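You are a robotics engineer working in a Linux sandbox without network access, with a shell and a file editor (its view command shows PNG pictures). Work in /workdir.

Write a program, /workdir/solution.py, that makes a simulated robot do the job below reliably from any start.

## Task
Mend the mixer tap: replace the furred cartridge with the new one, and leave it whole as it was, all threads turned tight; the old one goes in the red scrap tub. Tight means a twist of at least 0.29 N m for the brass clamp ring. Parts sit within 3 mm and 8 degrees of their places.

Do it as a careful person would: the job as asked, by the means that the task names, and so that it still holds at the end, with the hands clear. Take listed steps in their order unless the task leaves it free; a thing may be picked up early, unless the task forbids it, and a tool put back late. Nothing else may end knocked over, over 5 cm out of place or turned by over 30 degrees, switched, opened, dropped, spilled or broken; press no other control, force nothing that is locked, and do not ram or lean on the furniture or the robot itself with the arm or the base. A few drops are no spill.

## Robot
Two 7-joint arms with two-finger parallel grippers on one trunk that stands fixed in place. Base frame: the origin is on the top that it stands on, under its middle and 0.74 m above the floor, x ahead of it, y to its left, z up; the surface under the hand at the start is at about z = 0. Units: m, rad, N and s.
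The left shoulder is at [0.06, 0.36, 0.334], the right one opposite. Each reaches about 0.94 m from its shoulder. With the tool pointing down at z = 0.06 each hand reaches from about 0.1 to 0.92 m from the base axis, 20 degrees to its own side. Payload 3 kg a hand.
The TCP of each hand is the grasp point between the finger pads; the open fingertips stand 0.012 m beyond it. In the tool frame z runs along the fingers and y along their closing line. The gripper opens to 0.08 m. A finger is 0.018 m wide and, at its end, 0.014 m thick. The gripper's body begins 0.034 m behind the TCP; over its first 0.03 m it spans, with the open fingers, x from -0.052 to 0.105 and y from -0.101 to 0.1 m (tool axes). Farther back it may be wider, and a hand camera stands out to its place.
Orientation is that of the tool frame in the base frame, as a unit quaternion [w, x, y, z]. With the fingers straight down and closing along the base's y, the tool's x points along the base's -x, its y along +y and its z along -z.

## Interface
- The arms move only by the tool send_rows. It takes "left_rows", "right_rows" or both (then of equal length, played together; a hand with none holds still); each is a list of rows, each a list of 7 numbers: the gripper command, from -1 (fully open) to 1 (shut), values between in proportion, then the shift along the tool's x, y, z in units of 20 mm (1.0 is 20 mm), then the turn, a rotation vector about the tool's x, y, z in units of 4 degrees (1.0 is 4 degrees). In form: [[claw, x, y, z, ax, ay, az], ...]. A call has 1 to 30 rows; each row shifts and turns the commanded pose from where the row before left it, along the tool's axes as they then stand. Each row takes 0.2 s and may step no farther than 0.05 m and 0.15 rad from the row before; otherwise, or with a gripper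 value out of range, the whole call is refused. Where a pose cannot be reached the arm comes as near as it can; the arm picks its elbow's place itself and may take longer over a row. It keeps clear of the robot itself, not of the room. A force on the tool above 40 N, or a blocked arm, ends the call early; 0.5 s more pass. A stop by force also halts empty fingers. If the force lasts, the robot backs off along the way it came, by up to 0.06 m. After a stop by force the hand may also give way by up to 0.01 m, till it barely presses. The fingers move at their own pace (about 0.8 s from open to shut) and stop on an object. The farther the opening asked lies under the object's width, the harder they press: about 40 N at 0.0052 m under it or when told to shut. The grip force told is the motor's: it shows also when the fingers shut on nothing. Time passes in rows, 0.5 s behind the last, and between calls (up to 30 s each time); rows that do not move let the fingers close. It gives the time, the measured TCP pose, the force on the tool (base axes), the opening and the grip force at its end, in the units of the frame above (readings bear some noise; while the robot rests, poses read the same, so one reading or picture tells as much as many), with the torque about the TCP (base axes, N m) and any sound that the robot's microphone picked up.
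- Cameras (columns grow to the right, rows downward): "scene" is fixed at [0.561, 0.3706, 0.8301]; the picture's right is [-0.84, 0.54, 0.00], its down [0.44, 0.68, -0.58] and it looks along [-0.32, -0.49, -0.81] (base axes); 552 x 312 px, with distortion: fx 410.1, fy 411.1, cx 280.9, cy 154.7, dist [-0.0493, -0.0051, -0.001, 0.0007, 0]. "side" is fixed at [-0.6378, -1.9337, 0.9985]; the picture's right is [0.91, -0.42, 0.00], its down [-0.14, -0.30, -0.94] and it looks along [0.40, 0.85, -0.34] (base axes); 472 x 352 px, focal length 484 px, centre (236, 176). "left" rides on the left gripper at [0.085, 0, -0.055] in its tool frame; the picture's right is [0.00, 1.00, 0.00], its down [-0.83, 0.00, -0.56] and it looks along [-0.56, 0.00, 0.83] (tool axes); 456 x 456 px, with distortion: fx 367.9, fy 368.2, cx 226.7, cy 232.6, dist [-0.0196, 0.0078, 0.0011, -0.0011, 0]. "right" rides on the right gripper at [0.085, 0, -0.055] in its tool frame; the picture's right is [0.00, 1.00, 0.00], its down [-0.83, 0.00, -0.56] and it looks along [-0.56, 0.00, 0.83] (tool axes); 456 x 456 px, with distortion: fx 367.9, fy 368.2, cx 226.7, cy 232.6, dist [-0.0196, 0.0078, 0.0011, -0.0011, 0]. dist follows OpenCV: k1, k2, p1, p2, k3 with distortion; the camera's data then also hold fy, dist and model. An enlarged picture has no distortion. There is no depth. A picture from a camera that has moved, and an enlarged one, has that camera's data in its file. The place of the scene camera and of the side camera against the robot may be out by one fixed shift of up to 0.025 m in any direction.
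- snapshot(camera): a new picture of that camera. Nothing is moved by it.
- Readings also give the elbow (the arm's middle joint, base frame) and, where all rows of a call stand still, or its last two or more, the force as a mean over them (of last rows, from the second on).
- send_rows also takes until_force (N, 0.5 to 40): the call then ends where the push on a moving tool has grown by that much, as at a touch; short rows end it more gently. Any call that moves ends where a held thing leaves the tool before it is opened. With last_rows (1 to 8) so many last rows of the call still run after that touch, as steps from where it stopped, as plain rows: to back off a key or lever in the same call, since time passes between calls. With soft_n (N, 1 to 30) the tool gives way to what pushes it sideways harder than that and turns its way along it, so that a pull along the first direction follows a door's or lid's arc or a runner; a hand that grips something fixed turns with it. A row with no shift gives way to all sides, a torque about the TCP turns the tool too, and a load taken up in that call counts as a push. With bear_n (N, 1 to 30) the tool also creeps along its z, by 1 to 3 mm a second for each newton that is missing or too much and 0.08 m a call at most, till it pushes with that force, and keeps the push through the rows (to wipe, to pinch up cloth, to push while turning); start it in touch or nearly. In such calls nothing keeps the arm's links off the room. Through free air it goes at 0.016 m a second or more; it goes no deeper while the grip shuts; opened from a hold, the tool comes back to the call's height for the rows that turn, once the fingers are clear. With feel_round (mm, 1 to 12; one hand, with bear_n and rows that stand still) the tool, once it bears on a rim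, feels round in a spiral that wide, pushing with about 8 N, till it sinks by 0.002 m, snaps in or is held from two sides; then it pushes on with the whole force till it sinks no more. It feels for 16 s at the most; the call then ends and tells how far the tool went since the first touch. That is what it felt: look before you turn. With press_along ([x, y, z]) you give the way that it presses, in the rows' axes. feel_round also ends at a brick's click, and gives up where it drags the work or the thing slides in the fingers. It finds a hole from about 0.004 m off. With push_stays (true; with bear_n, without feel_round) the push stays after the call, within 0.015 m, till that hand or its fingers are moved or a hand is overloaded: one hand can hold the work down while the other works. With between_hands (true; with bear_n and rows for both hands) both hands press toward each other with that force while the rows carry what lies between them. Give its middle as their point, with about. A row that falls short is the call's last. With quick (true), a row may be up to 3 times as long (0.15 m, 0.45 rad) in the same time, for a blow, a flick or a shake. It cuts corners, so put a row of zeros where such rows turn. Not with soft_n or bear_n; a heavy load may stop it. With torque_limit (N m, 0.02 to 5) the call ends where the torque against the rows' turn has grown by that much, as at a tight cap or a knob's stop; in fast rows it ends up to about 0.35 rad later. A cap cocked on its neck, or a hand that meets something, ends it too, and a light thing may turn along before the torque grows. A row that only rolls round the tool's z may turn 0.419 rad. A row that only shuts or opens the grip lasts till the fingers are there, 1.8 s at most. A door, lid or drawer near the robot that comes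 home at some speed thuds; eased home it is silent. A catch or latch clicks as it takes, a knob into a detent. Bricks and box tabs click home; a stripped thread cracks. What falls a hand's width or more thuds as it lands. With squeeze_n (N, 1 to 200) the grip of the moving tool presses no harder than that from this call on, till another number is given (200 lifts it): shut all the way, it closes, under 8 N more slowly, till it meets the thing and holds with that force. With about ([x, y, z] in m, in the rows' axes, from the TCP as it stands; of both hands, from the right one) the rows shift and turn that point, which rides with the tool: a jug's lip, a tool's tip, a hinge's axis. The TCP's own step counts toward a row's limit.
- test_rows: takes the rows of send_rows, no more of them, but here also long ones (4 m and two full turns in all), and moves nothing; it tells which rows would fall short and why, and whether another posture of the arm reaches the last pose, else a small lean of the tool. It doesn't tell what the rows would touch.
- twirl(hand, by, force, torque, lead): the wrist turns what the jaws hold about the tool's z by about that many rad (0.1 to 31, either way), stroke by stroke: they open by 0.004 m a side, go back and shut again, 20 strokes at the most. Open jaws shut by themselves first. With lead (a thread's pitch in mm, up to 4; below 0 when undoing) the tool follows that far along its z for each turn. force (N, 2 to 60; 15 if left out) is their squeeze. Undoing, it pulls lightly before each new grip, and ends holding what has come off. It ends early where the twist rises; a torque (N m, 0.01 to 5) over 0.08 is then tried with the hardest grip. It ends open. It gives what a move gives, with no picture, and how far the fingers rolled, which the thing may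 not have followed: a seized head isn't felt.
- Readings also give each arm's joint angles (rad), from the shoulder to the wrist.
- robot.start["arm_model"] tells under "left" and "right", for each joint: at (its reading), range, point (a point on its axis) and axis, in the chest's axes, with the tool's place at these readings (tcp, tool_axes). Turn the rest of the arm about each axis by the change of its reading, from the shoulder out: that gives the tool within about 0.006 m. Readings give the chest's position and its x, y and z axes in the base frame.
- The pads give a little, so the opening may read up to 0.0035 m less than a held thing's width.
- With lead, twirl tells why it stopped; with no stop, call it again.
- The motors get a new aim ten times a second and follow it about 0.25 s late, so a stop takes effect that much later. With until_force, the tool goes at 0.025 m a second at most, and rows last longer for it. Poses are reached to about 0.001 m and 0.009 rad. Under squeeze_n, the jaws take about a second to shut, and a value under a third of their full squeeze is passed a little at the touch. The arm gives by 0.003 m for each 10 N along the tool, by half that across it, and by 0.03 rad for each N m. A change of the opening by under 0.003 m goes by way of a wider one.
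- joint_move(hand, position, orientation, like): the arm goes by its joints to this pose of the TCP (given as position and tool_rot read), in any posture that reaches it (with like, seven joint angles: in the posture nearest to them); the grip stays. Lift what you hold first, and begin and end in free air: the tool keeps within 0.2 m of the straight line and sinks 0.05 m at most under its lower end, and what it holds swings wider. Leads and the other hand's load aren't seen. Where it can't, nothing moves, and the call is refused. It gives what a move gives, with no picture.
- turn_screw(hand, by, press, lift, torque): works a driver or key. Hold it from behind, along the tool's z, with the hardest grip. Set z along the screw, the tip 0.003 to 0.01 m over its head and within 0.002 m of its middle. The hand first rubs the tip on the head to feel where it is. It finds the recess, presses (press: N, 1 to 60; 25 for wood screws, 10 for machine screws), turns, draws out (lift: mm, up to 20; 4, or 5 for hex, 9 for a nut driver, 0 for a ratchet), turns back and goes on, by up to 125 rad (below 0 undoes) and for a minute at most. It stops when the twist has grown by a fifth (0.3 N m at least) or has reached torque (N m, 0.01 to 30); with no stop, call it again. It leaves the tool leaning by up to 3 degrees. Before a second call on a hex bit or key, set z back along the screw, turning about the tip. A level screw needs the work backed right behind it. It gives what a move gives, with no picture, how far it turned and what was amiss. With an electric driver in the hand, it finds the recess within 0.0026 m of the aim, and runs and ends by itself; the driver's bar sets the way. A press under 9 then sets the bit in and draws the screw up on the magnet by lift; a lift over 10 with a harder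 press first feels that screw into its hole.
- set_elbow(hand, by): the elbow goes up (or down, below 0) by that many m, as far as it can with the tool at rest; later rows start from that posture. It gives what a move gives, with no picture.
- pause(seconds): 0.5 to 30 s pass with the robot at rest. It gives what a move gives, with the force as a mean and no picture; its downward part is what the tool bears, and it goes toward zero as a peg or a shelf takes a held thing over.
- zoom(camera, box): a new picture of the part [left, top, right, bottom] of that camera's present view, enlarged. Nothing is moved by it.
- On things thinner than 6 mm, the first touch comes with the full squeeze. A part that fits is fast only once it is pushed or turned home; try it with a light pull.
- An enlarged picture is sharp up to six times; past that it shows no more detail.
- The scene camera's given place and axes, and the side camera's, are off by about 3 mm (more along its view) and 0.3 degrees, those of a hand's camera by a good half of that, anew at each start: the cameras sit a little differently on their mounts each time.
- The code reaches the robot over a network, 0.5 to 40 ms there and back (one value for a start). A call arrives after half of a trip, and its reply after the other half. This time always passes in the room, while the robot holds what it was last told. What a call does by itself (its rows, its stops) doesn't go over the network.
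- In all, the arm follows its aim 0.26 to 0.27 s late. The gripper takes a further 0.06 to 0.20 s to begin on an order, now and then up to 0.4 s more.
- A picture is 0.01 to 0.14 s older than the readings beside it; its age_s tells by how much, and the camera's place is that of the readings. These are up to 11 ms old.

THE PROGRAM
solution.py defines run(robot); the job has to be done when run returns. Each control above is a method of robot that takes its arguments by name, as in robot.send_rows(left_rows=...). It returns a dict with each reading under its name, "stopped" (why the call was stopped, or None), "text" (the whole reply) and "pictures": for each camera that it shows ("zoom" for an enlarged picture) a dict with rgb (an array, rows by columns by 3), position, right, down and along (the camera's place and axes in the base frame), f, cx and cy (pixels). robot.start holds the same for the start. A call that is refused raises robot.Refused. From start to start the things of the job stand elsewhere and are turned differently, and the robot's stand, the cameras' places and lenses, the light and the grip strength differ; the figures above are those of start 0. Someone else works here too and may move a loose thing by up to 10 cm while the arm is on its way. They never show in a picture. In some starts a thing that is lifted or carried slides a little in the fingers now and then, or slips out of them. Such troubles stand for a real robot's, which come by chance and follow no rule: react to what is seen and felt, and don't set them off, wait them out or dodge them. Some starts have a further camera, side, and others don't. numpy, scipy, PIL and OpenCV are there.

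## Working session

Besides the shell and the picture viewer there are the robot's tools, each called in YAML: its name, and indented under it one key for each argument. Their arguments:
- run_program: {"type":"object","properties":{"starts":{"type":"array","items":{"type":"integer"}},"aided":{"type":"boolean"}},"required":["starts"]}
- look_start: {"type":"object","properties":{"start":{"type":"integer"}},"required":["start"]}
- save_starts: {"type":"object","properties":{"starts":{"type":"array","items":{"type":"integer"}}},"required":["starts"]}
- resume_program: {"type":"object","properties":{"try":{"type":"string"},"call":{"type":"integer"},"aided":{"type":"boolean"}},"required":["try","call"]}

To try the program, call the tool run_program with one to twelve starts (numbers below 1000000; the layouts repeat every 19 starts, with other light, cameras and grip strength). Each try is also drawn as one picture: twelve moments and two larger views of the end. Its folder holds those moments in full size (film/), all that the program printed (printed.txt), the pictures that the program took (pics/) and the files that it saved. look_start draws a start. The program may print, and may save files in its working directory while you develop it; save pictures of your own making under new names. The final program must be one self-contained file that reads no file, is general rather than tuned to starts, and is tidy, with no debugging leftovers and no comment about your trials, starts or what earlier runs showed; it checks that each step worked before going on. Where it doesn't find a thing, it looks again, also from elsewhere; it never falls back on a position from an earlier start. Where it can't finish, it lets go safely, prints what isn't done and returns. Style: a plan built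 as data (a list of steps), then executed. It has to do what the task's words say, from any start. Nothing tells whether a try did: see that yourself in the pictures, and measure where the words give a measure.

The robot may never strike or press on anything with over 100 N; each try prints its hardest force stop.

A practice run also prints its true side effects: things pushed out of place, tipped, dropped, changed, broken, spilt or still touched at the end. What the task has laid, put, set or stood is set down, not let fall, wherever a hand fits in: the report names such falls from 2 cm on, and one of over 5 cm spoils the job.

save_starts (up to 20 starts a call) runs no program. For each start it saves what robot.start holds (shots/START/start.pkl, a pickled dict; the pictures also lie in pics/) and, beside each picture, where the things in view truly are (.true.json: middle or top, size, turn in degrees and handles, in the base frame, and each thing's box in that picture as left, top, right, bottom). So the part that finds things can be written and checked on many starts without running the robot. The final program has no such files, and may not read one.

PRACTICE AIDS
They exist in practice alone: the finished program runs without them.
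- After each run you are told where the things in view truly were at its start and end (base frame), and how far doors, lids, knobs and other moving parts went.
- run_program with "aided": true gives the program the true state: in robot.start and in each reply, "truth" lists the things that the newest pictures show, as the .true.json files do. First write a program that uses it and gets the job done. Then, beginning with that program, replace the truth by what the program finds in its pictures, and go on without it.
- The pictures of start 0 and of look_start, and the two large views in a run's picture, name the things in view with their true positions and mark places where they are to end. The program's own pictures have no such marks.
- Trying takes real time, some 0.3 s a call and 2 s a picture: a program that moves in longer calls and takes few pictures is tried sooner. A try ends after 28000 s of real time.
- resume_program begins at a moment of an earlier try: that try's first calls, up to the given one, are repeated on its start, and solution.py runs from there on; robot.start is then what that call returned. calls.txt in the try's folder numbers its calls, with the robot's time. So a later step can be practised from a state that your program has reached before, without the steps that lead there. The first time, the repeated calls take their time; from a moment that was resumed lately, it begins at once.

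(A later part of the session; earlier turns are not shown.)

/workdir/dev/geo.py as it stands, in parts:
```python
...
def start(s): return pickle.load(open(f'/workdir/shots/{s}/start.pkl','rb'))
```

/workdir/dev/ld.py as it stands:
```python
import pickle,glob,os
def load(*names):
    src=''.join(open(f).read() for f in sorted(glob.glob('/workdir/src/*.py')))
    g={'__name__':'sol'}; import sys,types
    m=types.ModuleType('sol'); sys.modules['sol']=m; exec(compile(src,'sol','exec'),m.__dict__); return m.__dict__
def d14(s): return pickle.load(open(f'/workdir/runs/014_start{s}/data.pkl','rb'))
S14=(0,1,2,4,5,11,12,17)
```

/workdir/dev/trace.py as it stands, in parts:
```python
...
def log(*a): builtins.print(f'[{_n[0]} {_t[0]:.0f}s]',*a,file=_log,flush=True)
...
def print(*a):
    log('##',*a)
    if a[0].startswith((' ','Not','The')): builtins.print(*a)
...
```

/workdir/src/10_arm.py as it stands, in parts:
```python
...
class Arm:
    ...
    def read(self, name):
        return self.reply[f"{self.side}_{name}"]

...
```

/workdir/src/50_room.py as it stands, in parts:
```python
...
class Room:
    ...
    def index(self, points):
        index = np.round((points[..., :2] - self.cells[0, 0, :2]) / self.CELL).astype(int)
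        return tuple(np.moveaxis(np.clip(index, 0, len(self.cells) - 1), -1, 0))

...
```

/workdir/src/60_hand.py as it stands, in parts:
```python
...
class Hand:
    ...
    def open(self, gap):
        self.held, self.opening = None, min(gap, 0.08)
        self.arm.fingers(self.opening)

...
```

```bash
cd /workdir; cat > dev/sm.py <<'E'
import sys,re,glob
for f in sorted(glob.glob(f'/workdir/runs/{sys.argv[1]}_start*/log.txt')):
    L=open(f).read().split('\n'); print('==',f.split('/')[-2]); steps=[]
    for i,l in enumerate(L):
        if re.search(r'## [a-zA-Z]',l): steps.append(re.match(r'\[(\d+) (\d+)s',l).group(2))
        if 'SLID' in l: print('  ',L[i-1][:150])
        elif '##  ' in l: print('  ',l[:120])
        elif 'HEARD' in l and not re.search('pop|snap',l): print('  ',l[:14],l[l.index('HEARD'):][:90])
        elif re.search(r'\] (find|close) ',l):
            n=[float(x) for x in re.findall(r'-?\d+\.\d*',l[:l.index('{')])][:8]
            if abs(n[0]-n[4])+abs(n[1]-n[5])>0.004: print('   MOVED',l[:l.index('{')])
    print('  times',' '.join(steps),'tests failed',sum('test:' in l for l in L))
E
python3 dev/sm.py 016
```

```text
== 016_start1
   [18 16s] ##   no way to a viewpoint
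   [270 233s] in hand over table brass clamp ring foot [ 0.0009 -0.0001  0.0155] believed [-0.0002  0.      0.0204] twist 90.9 33.1 tilt 0
   [617 606s] ##   the arm was stopped (out of reach)
  times 0 3 24 37 69 98 124 242 269 318 356 714 749 791 tests failed 109
== 016_start2
   [172 225s] in hand over table brass clamp ring foot [0.0007 0.     0.0164] believed [ 0.001  -0.      0.0209] twist 149.9 23.6 tilt 0
   [194 256s] in hand over table furred cartridge foot [0.0006 0.002  0.0531] believed [0.0007 0.     0.0525] twist 95.8 95.7 tilt 1
   [226 298s] in hand over tap new cartridge foot [0.0005 0.0019 0.0532] believed [0.0001 0.     0.0525] twist 95.8 95.6 tilt 0
   [693 736s] ##   the arm was stopped (out of reach)
  times 0 3 15 36 66 95 124 234 264 314 361 640 686 729 778 782 tests failed 122
== 016_start3
   [156 215s] in hand over table brass clamp ring foot [ 0.0003 -0.0002  0.0147] believed [-0.      0.      0.0212] twist -84.5 157.1 tilt 0
   [159 220s] ##   nothing bears the brass clamp ring
  times 0 4 13 31 60 88 116 241 269 310 352 879 917 956 995 998 tests failed 21
== 016_start4
   [214 234s] in hand over table brass clamp ring foot [0.0003 0.0001 0.0168] believed [ 0.0002 -0.      0.0197] twist 54.4 13.2 tilt 0
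   [271 294s] ##   no way to the tap
   [281 294s] ##   no way to the tap
   [291 296s] ##   no way to the tap
   [301 297s] ##   no way to the tap
   [311 298s] ##   no way to the tap
  times 0 3 14 34 72 102 129 242 270 298 tests failed 96
== 016_start5
   [153 219s] in hand over table brass clamp ring foot [-0.0005  0.      0.0156] believed [0.0002 0.     0.0217] twist -90.0 148.4 tilt 0
   [156 225s] ##   nothing bears the brass clamp ring
   [181 261s] in hand over table furred cartridge foot [ 0.0021 -0.0012  0.052 ] believed [0.0002 0.     0.0519] twist -137.6 -136.8 tilt 0
   [212 295s] in hand over tap new cartridge foot [ 0.001  -0.0012  0.0532] believed [-0.0003 -0.      0.0527] twist -103.2 -103.5 tilt 1
  times 0 4 16 35 65 93 122 244 269 316 357 497 539 585 624 628 tests failed 20
== 016_start6
   [18 28s] ##   no way to a viewpoint
   [36 40s] ##   no way to a viewpoint
   [54 53s] ##   no way to a viewpoint
   [72 65s] ##   no way to a viewpoint
   [90 79s] ##   no way to a viewpoint
  times 0 3 80 tests failed 40
== 016_start7
   [150 215s] in hand over table brass clamp ring foot [0.0002 0.     0.0154] believed [ 0.0009 -0.      0.0211] twist -90.0 157.3 tilt 0
   [153 220s] ##   nothing bears the brass clamp ring
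   [178 255s] in hand over table furred cartridge foot [ 0.0023 -0.0012  0.0517] believed [ 0.0003 -0.      0.0515] twist -127.6 -127.9 tilt 0
   [193 273s] ##   no way to the new cartridge
   [202 280s] ##   no way to the new cartridge
   [211 287s] ##   no way to the new cartridge
   [220 294s] ##   no way to the new cartridge
   [229 302s] ##   no way to the new cartridge
  times 0 4 19 38 66 94 120 237 263 303 tests failed 0
== 016_start8
   [204 219s] in hand over table brass clamp ring foot [-0.0004  0.0002  0.0168] believed [-0.0001 -0.      0.021 ] twist 149.8 23.8 tilt 1
   [259 287s] ##   the new cartridge had to be taken in another way
   [334 359s] ##   the arm was stopped (out of reach)
   [977 938s] ##   the fingers did not find the chrome dome on the table
  times 0 3 12 30 59 88 114 228 256 332 378 877 922 985 1024 1028 tests failed 102
```

```bash
cd /workdir && f=runs/016_start3/log.txt; awk '/## tighten/,/## fit the red/' $f | grep -v "send 1  " | cut -c1-150 | sed 's/stopped in row/row/; s/{.squeeze_n.: 200}/sq/; s/      send//' | head -48;  awk '/## tighten/,/## fit the red/' $f | grep -o " T [-0-9.]*" | tail -130 | tr -d 'T\n'
```

```text
[269 352s] ## tighten the brass clamp ring
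[270 353s] 1 sq [0.34   0.0002 0.1267] [-52.1  -0.1  -0.1] F [-0.09, 0.03, -0.17] T -0.01 gap 0.0599    
[271 354s] 4  [0.3393 0.0002 0.1261] [23.3 -0.5  0.1] F [-0.3, -0.6, -0.2] T -0.05 gap 0.0599    
[273 356s] 1 sq [0.3395 0.0002 0.1251] [22.8  0.1 -0.1] F [0.45, -2.21, -0.16] T -0.02 gap 0.0483    
[274 360s] 15 {'torque_limit': 0.2} [0.3404 0.0003 0.1245] [-127.2    0.3    0.3] F [2.0, -0.6, -0.9] T 0.06 gap 0.048    
[275 361s] 1 sq [ 0.3392 -0.      0.1255] [-127.4    0.3    0.2] F [1.29, -0.29, -1.96] T -0.02 gap 0.06    
[276 364s] 8  [0.3397 0.0009 0.1253] [23.  -0.   0.2] F [-0.3, -0.6, 0.1] T -0.02 gap 0.06   q[-0.   0.2  0.9  2.5 -0.3  0.5  1.6] 
[281 368s] 1 sq [0.3405 0.0001 0.1254] [23.   0.1 -0.3] F [0.02, -0.19, -0.12] T 0.03 gap 0.0484    
[282 372s] 15 {'torque_limit': 0.2} [ 0.3398 -0.0004  0.1246] [-127.5   -0.2    0.2] F [-2.8, -1.6, 0.4] T -0.04 gap 0.0481    
[283 373s] 1 sq [0.3406 0.     0.126 ] [-127.    -0.2    0.1] F [-1.1, -0.11, -0.9] T 0.01 gap 0.0599    
[284 375s] 8  [ 0.34   -0.0002  0.1261] [23.   0.  -0.2] F [0.2, 0.9, -0.6] T 0.0 gap 0.0599   q[-0.   0.2  0.9  2.5 -0.3  0.5  1.6] 
[286 378s] 1 sq [0.3403 0.0001 0.1256] [22.8  0.  -0.2] F [-0.16, 0.03, 0.09] T 0.02 gap 0.048    
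[287 381s] 15 {'torque_limit': 0.2} [ 0.34   -0.0002  0.125 ] [-127.3   -0.3    0.1] F [-3.3, -1.6, 0.0] T -0.02 gap 0.048    
[288 383s] 1 sq [0.3406 0.0001 0.1249] [-127.3    0.1    0.4] F [-0.57, -0.34, 0.06] T -0.01 gap 0.0603    
[289 385s] 8  [0.3402 0.0002 0.125 ] [23.3  0.2 -0.2] F [0.4, -0.1, 0.3] T 0.0 gap 0.0603   q[-0.   0.2  0.9  2.5 -0.3  0.5  1.6] 
[291 387s] 1 sq [0.3399 0.     0.1249] [22.8  0.2 -0.2] F [-0.24, -0.08, 0.19] T -0.03 gap 0.048    
[292 391s] 15 {'torque_limit': 0.2} [ 0.3397 -0.0001  0.1244] [-127.2   -0.1    0.1] F [0.3, -0.1, 0.5] T -0.08 gap 0.048    
[293 392s] 1 sq [ 0.3399 -0.0001  0.1243] [-127.1   -0.1    0.1] F [0.09, -0.09, 0.0] T 0.0 gap 0.06    
[294 394s] 8  [0.3401 0.0001 0.1247] [23.4 -0.2 -0.3] F [0.3, 0.0, 0.1] T -0.02 gap 0.06   q[-0.   0.2  0.9  2.5 -0.4  0.5  1.6] 
[297 398s] 1 sq [ 0.3393 -0.0003  0.1241] [22.8 -0.1 -0.2] F [0.87, -2.61, 0.03] T -0.04 gap 0.0481    
[298 401s] 15 {'torque_limit': 0.2} [0.3405 0.0008 0.1237] [-127.4    0.     0. ] F [3.7, -0.9, 0.0] T 0.0 gap 0.0479    
[299 403s] 1 sq [0.3394 0.0004 0.1247] [-127.4    0.     0. ] F [0.91, 0.02, -0.9] T 0.03 gap 0.0599    
[300 405s] 8  [0.3392 0.001  0.1238] [23.1  0.1 -0.1] F [-0.1, -0.9, -0.2] T -0.01 gap 0.0599   q[-0.   0.2  0.9  2.5 -0.3  0.5  1.6] 
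[303 408s] 1 sq [0.3401 0.0001 0.1225] [23.1 -0.4 -0.2] F [0.24, -0.03, 0.24] T -0.05 gap 0.0482    
[304 412s] 15 {'torque_limit': 0.2} [0.34   0.0001 0.1221] [-127.    -0.1    0.1] F [0.9, -0.9, 0.3] T -0.01 gap 0.0482    
[305 414s] 1 sq [ 0.3399 -0.0003  0.1226] [-127.    -0.1    0.1] F [-0.04, 0.02, -0.77] T 0.02 gap 0.0604    
[306 416s] 8  [0.3398 0.0006 0.1229] [23.4 -0.1  0.1] F [-0.3, -0.3, -1.3] T -0.05 gap 0.0604   q[-0.   0.2  0.9  2.5 -0.3  0.5  1.6] 
[309 419s] 1 sq [ 0.3397 -0.0002  0.1237] [23.  -0.1 -0.2] F [-0.52, 1.3, 2.72] T -0.04 gap 0.048    
[310 423s] 15 {'torque_limit': 0.2} [0.34   0.0001 0.1233] [-127.3    0.1    0.1] F [1.4, 4.1, -0.8] T 0.04 gap 0.048    
[311 424s] 1 sq [ 0.34   -0.      0.1233] [-127.4    0.1    0.1] F [0.08, 0.16, -0.16] T 0.0 gap 0.0599    
[312 427s] 8  [0.3393 0.     0.1225] [23.1  0.1  0. ] F [0.4, -1.8, -0.9] T -0.02 gap 0.0599   q[-0.   0.2  0.9  2.5 -0.4  0.5  1.6] 
[315 430s] 1 sq [ 0.3396 -0.0002  0.1216] [23.1 -0.4 -0.1] F [0.08, -0.3, 0.38] T -0.05 gap 0.0483    
[316 432s] 15 {'torque_limit': 0.2} [ 0.3404 -0.0003  0.1217] [-33.4  -0.3   0.1] F [-0.5, 0.7, 1.5] T 0.01 gap 0.0471 STOP row 8
[317 433s] 1 sq [0.3392 0.0001 0.1218] [-33.4  -0.3   0.1] F [0.3, -0.25, -0.06] T 0.01 gap 0.06    
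[320 436s] 1 sq [0.3396 0.0001 0.1218] [-52.2  -0.1  -0.2] F [0.28, 0.12, -0.13] T -0.03 gap 0.0478    
[419 512s] 1 sq [0.3398 0.0004 0.1217] [-80.    0.   -0.2] F [-0.07, -0.11, -0.19] T -0.03 gap 0.06    
[420 513s] 6  [0.3389 0.0007 0.122 ] [23.3  0.3 -0.2] F [1.0, -0.2, 0.0] T -0.02 gap 0.06   q[ 0.   0.2  0.9  2.5 -0.3  0.5  1.6] 
[422 516s] 1 sq [ 0.3395 -0.0002  0.121 ] [22.5 -0.1 -0. ] F [0.24, -0.26, 0.77] T -0.01 gap 0.0484    
[423 517s] 15 {'torque_limit': 0.2} [ 0.3396 -0.0002  0.1211] [20.  -0.1 -0. ] F [2.0, -1.9, 0.4] T -0.32 gap 0.0477 STOP row 2 (
[424 518s] 1 sq [ 0.3395 -0.0002  0.121 ] [19.9 -0.1 -0. ] F [0.41, 0.23, -0.27] T 0.0 gap 0.06    
[425 519s] 4  [ 0.3396 -0.0004  0.1203] [-52.   -0.3   0.2] F [-0.5, 0.1, 0.8] T 0.0 gap 0.06    
[428 523s] 1 sq [0.3399 0.0004 0.1217] [-52.    0.5  -0.1] F [-0.21, -0.26, 0.19] T -0.04 gap 0.0478    
[527 598s] 1 sq [0.34   0.0004 0.1223] [-80.    0.3  -0.4] F [-0.07, -0.01, 0.13] T 0.02 gap 0.0601    
[528 600s] 6  [0.3406 0.0008 0.122 ] [23.3  0.1  0.1] F [-0.3, -0.3, 0.0] T 0.0 gap 0.0601   q[ 0.   0.2  0.9  2.5 -0.3  0.5  1.6] 
[530 602s] 1 sq [0.3403 0.0002 0.1219] [22.8  0.1  0. ] F [-0.06, 0.2, 1.07] T 0.02 gap 0.0484    
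[531 603s] 15 {'torque_limit': 0.2} [0.3406 0.0002 0.1219] [21.6  0.1  0.1] F [1.6, -0.4, 0.1] T -0.37 gap 0.0479 STOP row 2 (lef
[532 604s] 1 sq [0.3405 0.0002 0.1218] [22.5 -0.   0.1] F [0.28, 0.65, 0.02] T -0.02 gap 0.0599    
[533 605s] 4  [ 0.3408 -0.      0.1219] [-51.8  -0.1   0.1] F [0.2, 0.1, 1.0] T -0.01 gap 0.0599    
  -0.38  0.01  -0.04  0.01  -0.02  -0.32  0.03  0.0  -0.01  -0.02  0.0  -0.04  0.6  0.26  0.61  0.34  0.36  0.53  0.4  0.7  0.62  0.32  0.42  0.14  0.47  0.15  0.69  0.55  0.37  0.47  0.43  0.44  0.42  0.68  0.5  0.44  0.2  0.35  0.17  0.42  0.55  0.16  0.29  0.48  0.25  0.11  0.08  0.6  0.45  0.35  0.15  0.42  0.04  0.11  0.54  0.41  0.43  0.24  0.29  0.31  -0.05  0.46  0.38  0.31  0.29  0.05  0.06  0.07  0.38  0.28  0.33  0.27  0.19  -0.18  0.25  0.17  0.06  0.03  -0.2  0.16  -0.18  0.09  0.26  -0.1  0.2  -0.03  -0.09  -0.31  -0.33  0.21  0.08  -0.24  -0.03  -0.09  0.07  -0.23  0.08  -0.22  -0.31  -0.09  -0.31  -0.39  -0.16  0.05  -0.02  0.06  0.09  -0.04  0.01  -0.54  -0.04  0.02  -0.04  0.07  -0.48  -0.01  -0.01  0.01  0.01  0.19  0.61  0.62  0.45  0.61  0.56  0.57  0.6  0.02  0.0  -0.01
```

```bash
cd /workdir && cat > /tmp/c.py <<'E'
import re,sys,numpy as np
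for s in sys.argv[2:]:
    t=open(f'runs/{sys.argv[1]}_start{s}/log.txt').read(); t=t[t.index('## tighten'):t.index('## fit the red')]
    print('==',s); seq=[]; cur=None; n=0
    for l in t.split('\n'):
        m=re.search(r'send (\d+) (\{.*\})? ?\[(.*?)\] \[(.*?)\] F .* T ([-0-9.]+) gap ([0-9.]+)',l)
        if not m: continue
        if m.group(2) and 'torque_limit' in m.group(2) and 'STOP' in l: print('  stop at',m.group(4).split()[0],end=' ')
        if m.group(2) or float(m.group(6))>0.05:
            if len(seq)>=7:
                a=np.array(seq[:len(seq)//7*7]).reshape(-1,7,3); print('T',' '.join(f'{x:.2f}' for x in a[:,1:,0].mean(1)),'sd %.2f'%a[:,1:,0].std(1).mean(),'yaw',a[0,0,1],a[-1,-1,1],'gap',a[0,0,2],a[-1,-1,2])
            seq=[]
        else: seq.append((float(m.group(5)),float(m.group(4).split()[0]),float(m.group(6))))
E
python3 /tmp/c.py 016 1 2 3 5 8; python3 -c "
import pickle
for s in (0,1,2,3,4,5,8):
    d=pickle.load(open(f'shots/{s}/start.pkl','rb')); print([ (k,v) for k,v in d.items() if 'force' in k and 'ft' not in k])
print(d.keys())"; grep -n "twirl" runs/013_start0/log.txt | cut -c1-250 | head -4
```

```text
== 1
  stop at -98. T 0.01 -0.06 -0.07 0.01 0.19 0.05 0.12 0.22 0.36 0.21 0.22 0.41 0.40 0.38 sd 0.14 yaw -91.8 -117.3 gap 0.0478 0.0477
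  stop at -33.1 T 0.33 0.27 0.24 0.22 0.17 0.17 0.06 0.05 -0.00 -0.24 0.00 0.45 0.47 sd 0.12 yaw -91.1 -115.5 gap 0.0481 0.047
  stop at -33.5 T 0.21 0.34 0.26 0.24 0.20 0.27 0.19 0.07 0.06 -0.07 -0.14 -0.13 0.25 0.35 sd 0.15 yaw -90.3 -116.8 gap 0.0479 0.0473
  stop at -33.4 T 0.49 sd 0.14 yaw -90.2 -90.8 gap 0.0474 0.0474
== 2
  stop at -58.6 T 0.15 0.27 0.34 0.42 0.40 0.21 0.37 0.22 0.21 0.13 0.03 -0.16 -0.05 0.27 sd 0.10 yaw -99.7 -125.8 gap 0.0479 0.0468
  stop at -26.3 T 0.16 0.23 0.33 0.31 0.27 0.23 0.20 0.16 0.13 0.02 -0.05 -0.16 0.15 0.27 sd 0.11 yaw -99.7 -125.7 gap 0.048 0.047
  stop at -26.1 T 0.26 0.37 0.49 sd 0.11 yaw -99.2 -103.5 gap 0.0479 0.0481
== 3
  stop at -33.4 T 0.03 0.08 0.05 0.05 0.14 0.10 0.12 0.06 -0.01 0.03 0.16 0.20 0.19 0.31 sd 0.10 yaw -53.6 -79.7 gap 0.0478 0.0468
  stop at 20. T 0.26 0.32 0.31 0.35 0.20 0.12 0.20 -0.01 0.16 -0.00 -0.11 -0.14 -0.16 0.07 sd 0.15 yaw -53.2 -80.0 gap 0.0478 0.0472
  stop at 21.6 T 0.21 0.35 0.29 0.38 0.34 0.22 0.24 0.10 0.05 0.03 -0.07 -0.15 -0.17 0.13 sd 0.14 yaw -52.9 -80.0 gap 0.0478 0.047
  stop at 22. T 0.19 0.37 0.29 0.23 0.18 0.21 0.16 0.22 0.13 0.08 -0.07 -0.19 -0.13 -0.06 sd 0.13 yaw -52.7 -79.4 gap 0.0479 0.0467
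  stop at 19.9 T 0.42 0.35 0.45 0.35 0.23 0.25 0.27 0.19 0.19 -0.01 -0.11 -0.07 -0.25 -0.07 sd 0.14 yaw -52.7 -80.1 gap 0.0475 0.0472
  stop at 20. T 0.57 sd 0.06 yaw -52.5 -53.4 gap 0.0466 0.0466
== 5
  stop at -5.8 T 0.25 0.17 0.08 0.13 -0.02 -0.07 -0.16 -0.07 0.14 0.39 0.47 sd 0.18 yaw -43.9 -64.6 gap 0.0484 0.047
== 8
  stop at -63.8 T -0.09 0.18 0.15 0.13 0.02 0.16 0.19 0.41 0.40 0.35 0.34 0.34 0.34 0.12 sd 0.16 yaw -100.3 -126.4 gap 0.047 0.0479
  stop at -29.5 T 0.25 0.16 0.27 0.23 0.15 0.10 0.04 0.01 0.05 -0.02 0.23 0.25 0.27 0.21 sd 0.15 yaw -99.7 -126.3 gap 0.0482 0.0478
  stop at -31.6 T 0.39 0.25 0.14 0.16 0.20 0.15 0.13 0.06 -0.04 -0.05 0.11 0.37 0.34 0.37 sd 0.15 yaw -99.4 -126.1 gap 0.0482 0.0476
  stop at -25.1 T 0.32 0.22 0.17 0.18 0.15 0.15 0.13 -0.14 -0.01 -0.02 0.15 0.36 0.33 0.24 sd 0.16 yaw -99.4 -126.0 gap 0.048 0.0475
  stop at -39.3 T 0.34 0.33 0.29 0.25 0.26 0.19 0.04 0.13 -0.05 -0.06 -0.06 0.29 0.46 sd 0.16 yaw -99.7 -124.1 gap 0.0481 0.0472
[('right_finger_force', 0.0)]
[('right_finger_force', 0.1)]
[('right_finger_force', 0.0)]
[('right_finger_force', 0.0)]
[('right_finger_force', 0.0)]
[('right_finger_force', 0.1)]
[('right_finger_force', 0.1)]
dict_keys(['stopped', 'text', 'time', 'left_position', 'left_tool_rot', 'left_ft_force', 'left_wrist_torque', 'left_finger_gap', 'left_finger_force', 'left_joint angles', 'left_elbow', 'right_position', 'right_tool_rot', 'right_ft_force', 'right_wrist_torque', 'right_finger_gap', 'right_finger_force', 'right_joint angles', 'right_elbow', 'chest position', 'chest axes', 'pictures', 'arm_model'])
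1:[twirl] t=427.5 p=[0.3397 0.0004 0.1221] yaw=128.4 F=[0.6, 0.1, -1.7] T=[0.01, 0.0, -0.01] gap=0.0711  
6:[twirl] t=477.1 p=[ 0.34 -0.    0.12] yaw=-64.9 F=[0.1, 0.2, -0.3] T=[0.02, 0.01, 0.0] gap=0.0713  the twist at the wrist rose to the torque asked for
```

```bash
cd /workdir && cat >> dev/ld.py <<'E'
import cv2,numpy as np
def pics(path):
    out=[]
    with open(f'/workdir/runs/{path}/pics.pkl','rb') as f:
        while True:
            try: r=pickle.load(f)
            except EOFError: return out
            r['pic']['rgb']=cv2.imdecode(r['pic']['rgb'],1); r['run']=path; r['tr']={t['name']:t for t in r['truth'] or []}; out.append(r)
E
cat > /tmp/c.py <<'E'
import sys; sys.path.insert(0,'dev'); from ld import *
for s in (1,2,3,5,8):
    print(s,[(r['n'],r['tr']['brass clamp ring']['yaw'],r['tr']['brass clamp ring']['foot_top_z'][0]) for r in pics(f'016_start{s}') if 'brass clamp ring' in r['tr'] and r['tr']['brass clamp ring']['foot_top_z'][0]>0.1 and r['held']!='brass clamp ring'])
E
python3 /tmp/c.py; grep -h "brass\|fine\|undo" runs/012_start0/log.txt | cut -c1-140 | sed 's/p=\[.*\] yaw/yaw/; s/F=\[[^]]*\]//' | tail -46 | awk '{printf "%s | ", $0} NR%2==0 {print ""}' | cut -c1-230
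```

```text
1 [(749, 65.0, 0.105), (753, 65.0, 0.105), (765, 65.0, 0.105), (777, 65.0, 0.105), (795, 65.0, 0.105)]
2 [(599, 145.0, 0.105), (609, 145.0, 0.105), (623, 145.0, 0.105), (655, 145.0, 0.105)]
3 [(874, -82.0, 0.105), (879, -82.0, 0.105), (891, -82.0, 0.105), (904, -82.0, 0.105), (921, -82.0, 0.105)]
5 [(410, -63.0, 0.105), (415, -63.0, 0.105), (427, -63.0, 0.105), (458, -63.0, 0.105)]
8 [(928, 118.0, 0.105), (937, 118.0, 0.105), (950, 118.0, 0.105), (1001, 118.0, 0.105)]
[undo] t=478.0 yaw=-15.9  T=[0.19, 0.16, -0.21] gap=0.0469   | [undo] t=479.4 yaw=-15.1  T=[0.06, 0.2, -0.2] gap=0.0469   | 
[undo] t=480.8 yaw=-14.0  T=[0.19, -0.13, -0.27] gap=0.0469   |     truth brass clamp ring [0.34, 0.0, 0.113] -75.0 0 [0.105, 0.121] | 
[fine] t=482.2 yaw=-14.2  T=[-0.05, 0.19, 0.17] gap=0.0469   | [fine] t=483.5 yaw=-15.2  T=[0.09, -0.16, 0.31] gap=0.0469   | 
[fine] t=484.9 yaw=-16.3  T=[-0.14, 0.19, 0.37] gap=0.0469   | [fine] t=486.3 yaw=-17.1  T=[0.14, -0.19, 0.26] gap=0.0469   | 
    truth brass clamp ring [0.34, 0.0, 0.113] -78.0 0 [0.105, 0.121] | [fine] t=487.7 yaw=-18.1  T=[-0.22, 0.18, 0.34] gap=0.0469   | 
[fine] t=489.1 yaw=-19.1  T=[0.14, 0.17, 0.45] gap=0.0469   | [fine] t=490.4 yaw=-20.0  T=[0.15, -0.22, 0.42] gap=0.0469   | 
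[fine] t=491.8 yaw=-21.0  T=[-0.28, 0.12, 0.46] gap=0.0469   |     truth brass clamp ring [0.34, 0.0, 0.113] -81.0 0 [0.105, 0.121] | 
[fine] t=493.2 yaw=-21.9  T=[-0.4, 0.07, 0.07] gap=0.0469   | [fine] t=494.6 yaw=-22.7  T=[-0.21, 0.0, 0.44] gap=0.0469   | 
[fine] t=495.9 yaw=-24.0  T=[-0.49, 0.11, 0.32] gap=0.0469   | [fine] t=497.3 yaw=-24.7  T=[0.23, -0.04, 0.82] gap=0.0469   | 
    truth brass clamp ring [0.34, 0.0, 0.113] -84.0 0 [0.105, 0.121] | [fine] t=498.9 yaw=-25.7  T=[0.45, -0.1, 0.8] gap=0.0469   | 
[fine] t=500.2 yaw=-26.3  T=[0.42, -0.18, 0.85] gap=0.0469   | [fine] t=501.6 yaw=-27.4  T=[0.42, -0.36, 0.73] gap=0.0469   | 
[fine] t=503.0 yaw=-28.2  T=[0.43, -0.27, 0.87] gap=0.0469   |     truth brass clamp ring [0.34, 0.0, 0.113] -87.0 0 [0.105, 0.121] | 
[fine] t=504.4 yaw=-29.3  T=[-0.37, 0.26, 0.52] gap=0.0469   | [fine] t=505.7 yaw=-30.1  T=[-0.39, 0.25, 0.59] gap=0.0469   | 
[fine] t=507.1 yaw=-31.0  T=[-0.17, 0.11, 0.97] gap=0.0469   | [fine] t=508.5 yaw=-32.2  T=[-0.27, 0.13, 0.58] gap=0.0469   | 
    truth brass clamp ring [0.34, 0.0, 0.113] -89.0 0 [0.105, 0.121] | [fine] t=509.9 yaw=-33.2  T=[-0.17, 0.12, 0.62] gap=0.0473   | 
[fine] t=511.2 yaw=-34.3  T=[-0.15, 0.09, 0.85] gap=0.0472   | [fine] t=512.6 yaw=-35.5  T=[0.13, -0.12, 0.7] gap=0.0473   | 
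[fine] t=514.0 yaw=-36.6  T=[0.08, -0.07, 0.74] gap=0.0475   |     truth brass clamp ring [0.34, 0.0, 0.113] -90.0 0 [0.105, 0.121] | 
[fine] t=516.2 yaw=-37.9  T=[-0.11, 0.01, 0.41] gap=0.0476   | [fine] t=517.5 yaw=-38.5  T=[0.07, -0.09, 0.61] gap=0.0479   | 
[fine] t=518.9 yaw=-39.6  T=[0.1, -0.15, 0.64] gap=0.0479   | [fine] t=520.2 yaw=-40.7  T=[0.16, -0.17, 0.63] gap=0.0479   | 
    truth brass clamp ring [0.34, 0.0, 0.113] -91.0 0 [0.105, 0.121] | [fine] t=521.7 yaw=-41.5  T=[0.06, -0.11, 0.65] gap=0.0481   | 
[fine] t=523.0 yaw=-42.9  T=[-0.1, -0.03, 0.22] gap=0.0481   | [fine] t=525.2 yaw=-44.2  T=[0.14, -0.22, 0.15] gap=0.048   | 
[fine] t=526.5 yaw=-45.0  T=[0.15, -0.07, 0.5] gap=0.048   |     truth brass clamp ring [0.34, 0.0, 0.113] -91.0 0 [0.105, 0.121] | 
[fine] t=527.9 yaw=-46.0  T=[-0.11, 0.03, 0.18] gap=0.048   | [fine] t=529.3 yaw=-47.0  T=[-0.15, 0.11, 0.45] gap=0.048   | 
```

```bash
cd /workdir && c() { cut -c1-200 | sed 's/stopped in row/row/; s/{.squeeze_n.: 200}/sq/; s/      send//; s/F \[[^]]*\] T [-0-9.]*//'; }; grep -B4 "out of reach)" runs/016_start{1,2,8}/log.txt -h | c; grep -B14 "did not find the chrome" runs/016_start8/log.txt | c; grep -A5 "did not find the chrome" runs/016_start8/log.txt | c;  head -16 runs/016_start6/log.txt | c
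cat > /tmp/c.py <<'E'
import sys; sys.path.insert(0,'dev'); from ld import *
from PIL import Image
P=pics('016_start6')[:6]+pics('016_start1')[:6]
Image.fromarray(np.vstack([np.hstack([cv2.resize(r['pic']['rgb'],(300,300),interpolation=cv2.INTER_AREA) for r in P[k:k+6]]) for k in (0,6)])).save('/tmp/m.png')
E
python3 /tmp/c.py
```

```text
[614 602s] 1  [ 0.06   -0.1999  0.1228] [-115.5   -0.3   -0.2]  gap 0.047    
[615 604s] 1 sq [ 0.0609 -0.2004  0.1228] [-116.1   -0.3   -0.2]  gap 0.0622    
[616 605s] 3  [ 0.0608 -0.2006  0.1343] [-116.    -0.3   -0.2]  gap 0.0622    
[617 606s] 5  [ 0.061  -0.2004  0.1765] [-116.    -0.3   -0.2]  gap 0.0622   q[ 0.3  1.   1.4  2.1 -1.1  1.2  0.2] 
[617 606s] ##   the arm was stopped (out of reach)
--
[689 734s] 9  [ 0.1814 -0.1062  0.2865] [-75.7   9.4  -0.2]  gap 0.0662   q[-0.2  1.   1.8  2.2 -0.9  1.5  0.7] 
[690 735s] 2  [ 0.181  -0.1064  0.2864] [-75.7   9.4  -0. ]  gap 0.0662    
[691 735s] find lever [   0.1998   -0.18      0.     -240.    ] [  0.1995  -0.1797   0.     120.0038] {'name': 'mixer lever', 'centre': [0.183, -0.151, 0.017], 'size': [0.042, 0.109, 0.033], 'yaw': -1
[693 736s] 9  [ 0.1984 -0.1751  0.2849] [-56.4   0.6   0.1]  gap 0.0662   q[-0.   0.9  1.6  2.  -0.9  1.3  0.9] 
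[693 736s] ##   the arm was stopped (out of reach)
--
[330 356s] 3  [ 0.2975 -0.3231  0.0278] [-70.6  -0.    0.2]  gap 0.0471    
[331 358s] 3  [ 0.2978 -0.3208  0.066 ] [-70.6  -0.    0.2]  gap 0.0471    
[332 358s]    test: fall short: row 3, 4, 5, 6, 7, 8, 9, 10, 11 (row 3: the arm would meet the other arm; short by 0.052 m and 0.052 rad; another post
[334 359s] 22  [ 0.2851 -0.2717  0.1993] [-70.6  -0.    0.2]  gap 0.0471   q[ 0.4  0.9  1.1  1.6 -0.9  1.2  0.5] 
[334 359s] ##   the arm was stopped (out of reach)
[962 922s] 4  [ 0.0105 -0.1498  0.1993] [-95.7  -0.2   0. ]  gap 0.0494    
[962 922s] ## fit the chrome dome
[963 923s] 1 sq [ 0.0105 -0.1498  0.1992] [-95.7  -0.2   0. ]  gap 0.0783    
[965 926s] 11  [ 0.2858 -0.1517  0.279 ] [-66.6  19.1  -0.3]  gap 0.0783   q[ 0.1  0.9  1.5  1.7 -0.7  1.7  0.5] 
[966 927s] 2  [ 0.2854 -0.1517  0.2791] [-66.6  19.   -0.1]  gap 0.0783    
[967 927s] find chrome dome [ 0.28 -0.14  0.   29.  ] [ 0.2802 -0.1398  0.     29.2659] {'name': 'chrome dome', 'centre': [0.28, -0.14, 0.017], 'size': [0.054, 0.054, 0.034], 'yaw': 119.0, 'tilt': 0, 
[969 930s] 10  [ 0.2819 -0.1414  0.1048] [-46.5   0.2   0.3]  gap 0.0783   q[-0.   0.9  1.2  2.1 -1.1  1.   1. ] 
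[970 930s] 2  [ 0.2821 -0.1414  0.1052] [-46.5   0.1   0.3]  gap 0.0783    
[972 930s] close chrome dome [ 0.28 -0.14  0.   29.  ] [ 0.2802 -0.1398  0.     29.2659] {'name': 'chrome dome', 'centre': [0.28, -0.14, 0.017], 'size': [0.054, 0.054, 0.034], 'yaw': 119.0, 'tilt': 0,
[973 932s] 6  [ 0.28   -0.1404  0.0526] [-46.6   0.1   0.2]  gap 0.0783   q[ 0.1  1.   1.1  2.1 -1.2  0.9  1.1] 
[974 934s] 7 {'until_force': 4} [ 0.2805 -0.1413  0.0183] [-46.6   0.2   0.3]  gap 0.0783    
[975 935s] 1  [ 0.281  -0.1405  0.0195] [-46.1  -0.1  -0.2]  gap 0.0783    
[976 936s] 1  [ 0.28   -0.1402  0.0184] [-46.1   0.   -0.3]  gap 0.0783    
[977 938s] 1 sq [ 0.2801 -0.1402  0.0182] [-46.4   0.1  -0.2]  gap 0.0556    
[977 938s] ##   the fingers did not find the chrome dome on the table
[977 938s] ##   the fingers did not find the chrome dome on the table
[978 938s] 1 sq [ 0.2801 -0.1402  0.0182] [-46.4   0.1  -0.2]  gap 0.0673    
[979 944s] 23  [ 0.2794 -0.1389  0.2011] [-46.4  -0.1  -0.2]  gap 0.0673   q[-0.2  0.8  1.4  2.1 -1.   1.1  1. ] 
[980 945s] 1 sq [ 0.2794 -0.139   0.201 ] [-46.4  -0.1  -0.2]  gap 0.0785    
[982 947s] 7  [ 0.2838 -0.1499  0.2792] [-66.5  18.9  -0.1]  gap 0.0785   q[ 0.1  0.9  1.5  1.8 -0.7  1.6  0.5] 
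[983 948s] 2  [ 0.2837 -0.1501  0.2794] [-66.3  18.7   0. ]  gap 0.0785    
[0 0s] ## move the other arm out of the way
[1 3s]      join 0  [ 0.485  -0.0129  0.4182] [0. 0. 0.]  gap 0.0799   q[ 0.6  0.   0.1  1.8 -0.   1.3  0.7] 
[1 3s] ## find the tap, the tub and the new cartridge
[2 7s]      join 0  [0.3641 0.0855 0.4902] [-45.3  27.9  -0.2]  gap 0.0799   q[-0.9  0.5  2.   1.8 -0.3  2.1  0.3] 
[3 8s] 2  [0.3643 0.0856 0.4904] [-45.3  27.9  -0.2]  gap 0.0799    
[5 18s]      join 0  [ 0.2191 -0.1316  0.4923] [-79.7  26.1   0.3]  gap 0.0799   q[ 0.3  0.5  1.3  1.3 -0.4  2.1  0.2] 
[6 19s] 2  [ 0.2192 -0.1315  0.4923] [-79.7  26.1   0.2]  gap 0.0799    
[8 19s]    test: fall short: row 2, 3, 4, 5, 6, 7 (row 2: the arm is stretched; short by 0.018 m and 0.035 rad; no clear posture reaches the last p
[9 19s]    test: fall short: row 14, 15, 16 (row 14: the arm is stretched; short by 0.007 m and 0.017 rad; no clear posture reaches the last pose f
[10 19s]    test: fall short: row 15, 16, 17, 18, 19 (row 15: the arm is stretched; short by 0.036 m and 0.052 rad; no clear posture reaches the las
[11 19s]    test: fall short: row 14, 15, 16 (row 14: the arm is stretched; short by 0.022 m and 0.07 rad; no clear posture reaches the last pose fr
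[13 27s] 9  [ 0.2403 -0.0992  0.3211] [-68.7   0.1   0.1]  gap 0.0799   q[-0.6  0.5  1.9  2.2 -0.5  1.1  0.4] 
[14 28s]      join 0  [ 0.2401 -0.0999  0.3201] [-68.7  -0.1   0.1]  gap 0.0799   q[-0.5  0.6  1.9  2.2 -0.6  1.2  0.4] 
[15 28s]    test: fall short: row 7, 8, 9, 10, 11, 12 (row 7: the arm is stretched; short by 0.006 m and 0.017 rad; no clear posture reaches the las
[16 28s]    test: fall short: row 9, 10, 11, 12, 13, 14 (row 9: the arm is stretched; short by 0.007 m and 0.017 rad; no clear posture reaches the l
[17 28s]    test: fall short: row 12, 13, 14, 15, 16 (row 12: the arm is stretched; short by 0.036 m and 0.052 rad; no clear posture reaches the las
```

View /tmp/m.png

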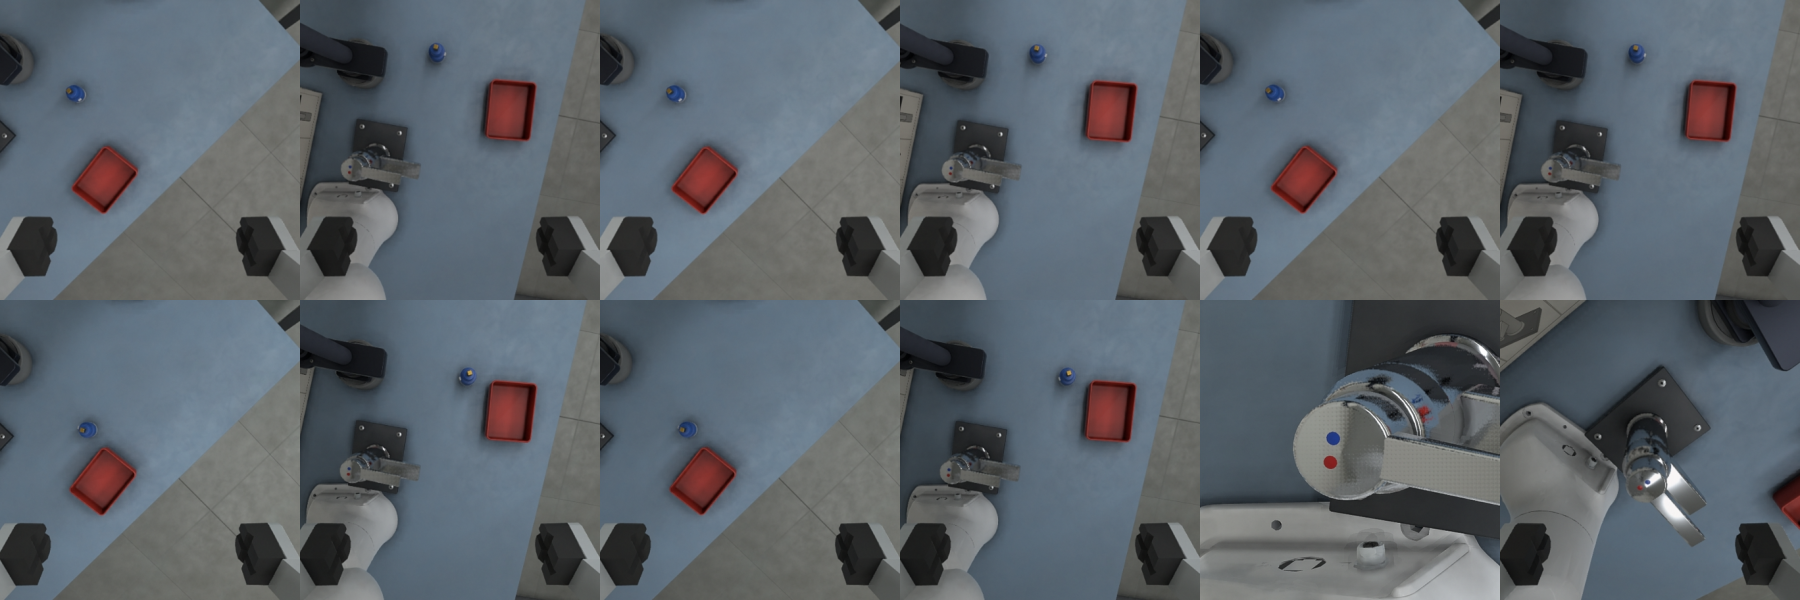

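```bash
cd /workdir && cat > /tmp/c.py <<'E'
import sys; sys.path.insert(0,'dev'); from ld import *
from PIL import Image
rows=[]
names=['lever','chrome dome','red stop ring','brass clamp ring','new cartridge']
for s in (1,3,8):
    P=pics(f'016_start{s}')
    rows.append(np.hstack([cv2.resize([r for r in P if r['tag']=='close '+n and r['kind']=='zoom'][0]['pic']['rgb'],(330,330),interpolation=cv2.INTER_AREA) for n in names]))
for s,tag in ((2,'hand gripped'),(5,'hand over tap')):
    P=pics(f'016_start{s}')
    rows.append(np.hstack([cv2.resize([r for r in P if r['tag']==tag and r['held']==n][0]['pic']['rgb'],(330,330),interpolation=cv2.INTER_AREA) for n in names]))
Image.fromarray(np.vstack(rows)).save('/tmp/m.png')
E
python3 /tmp/c.py
```

```text
(no output)
```

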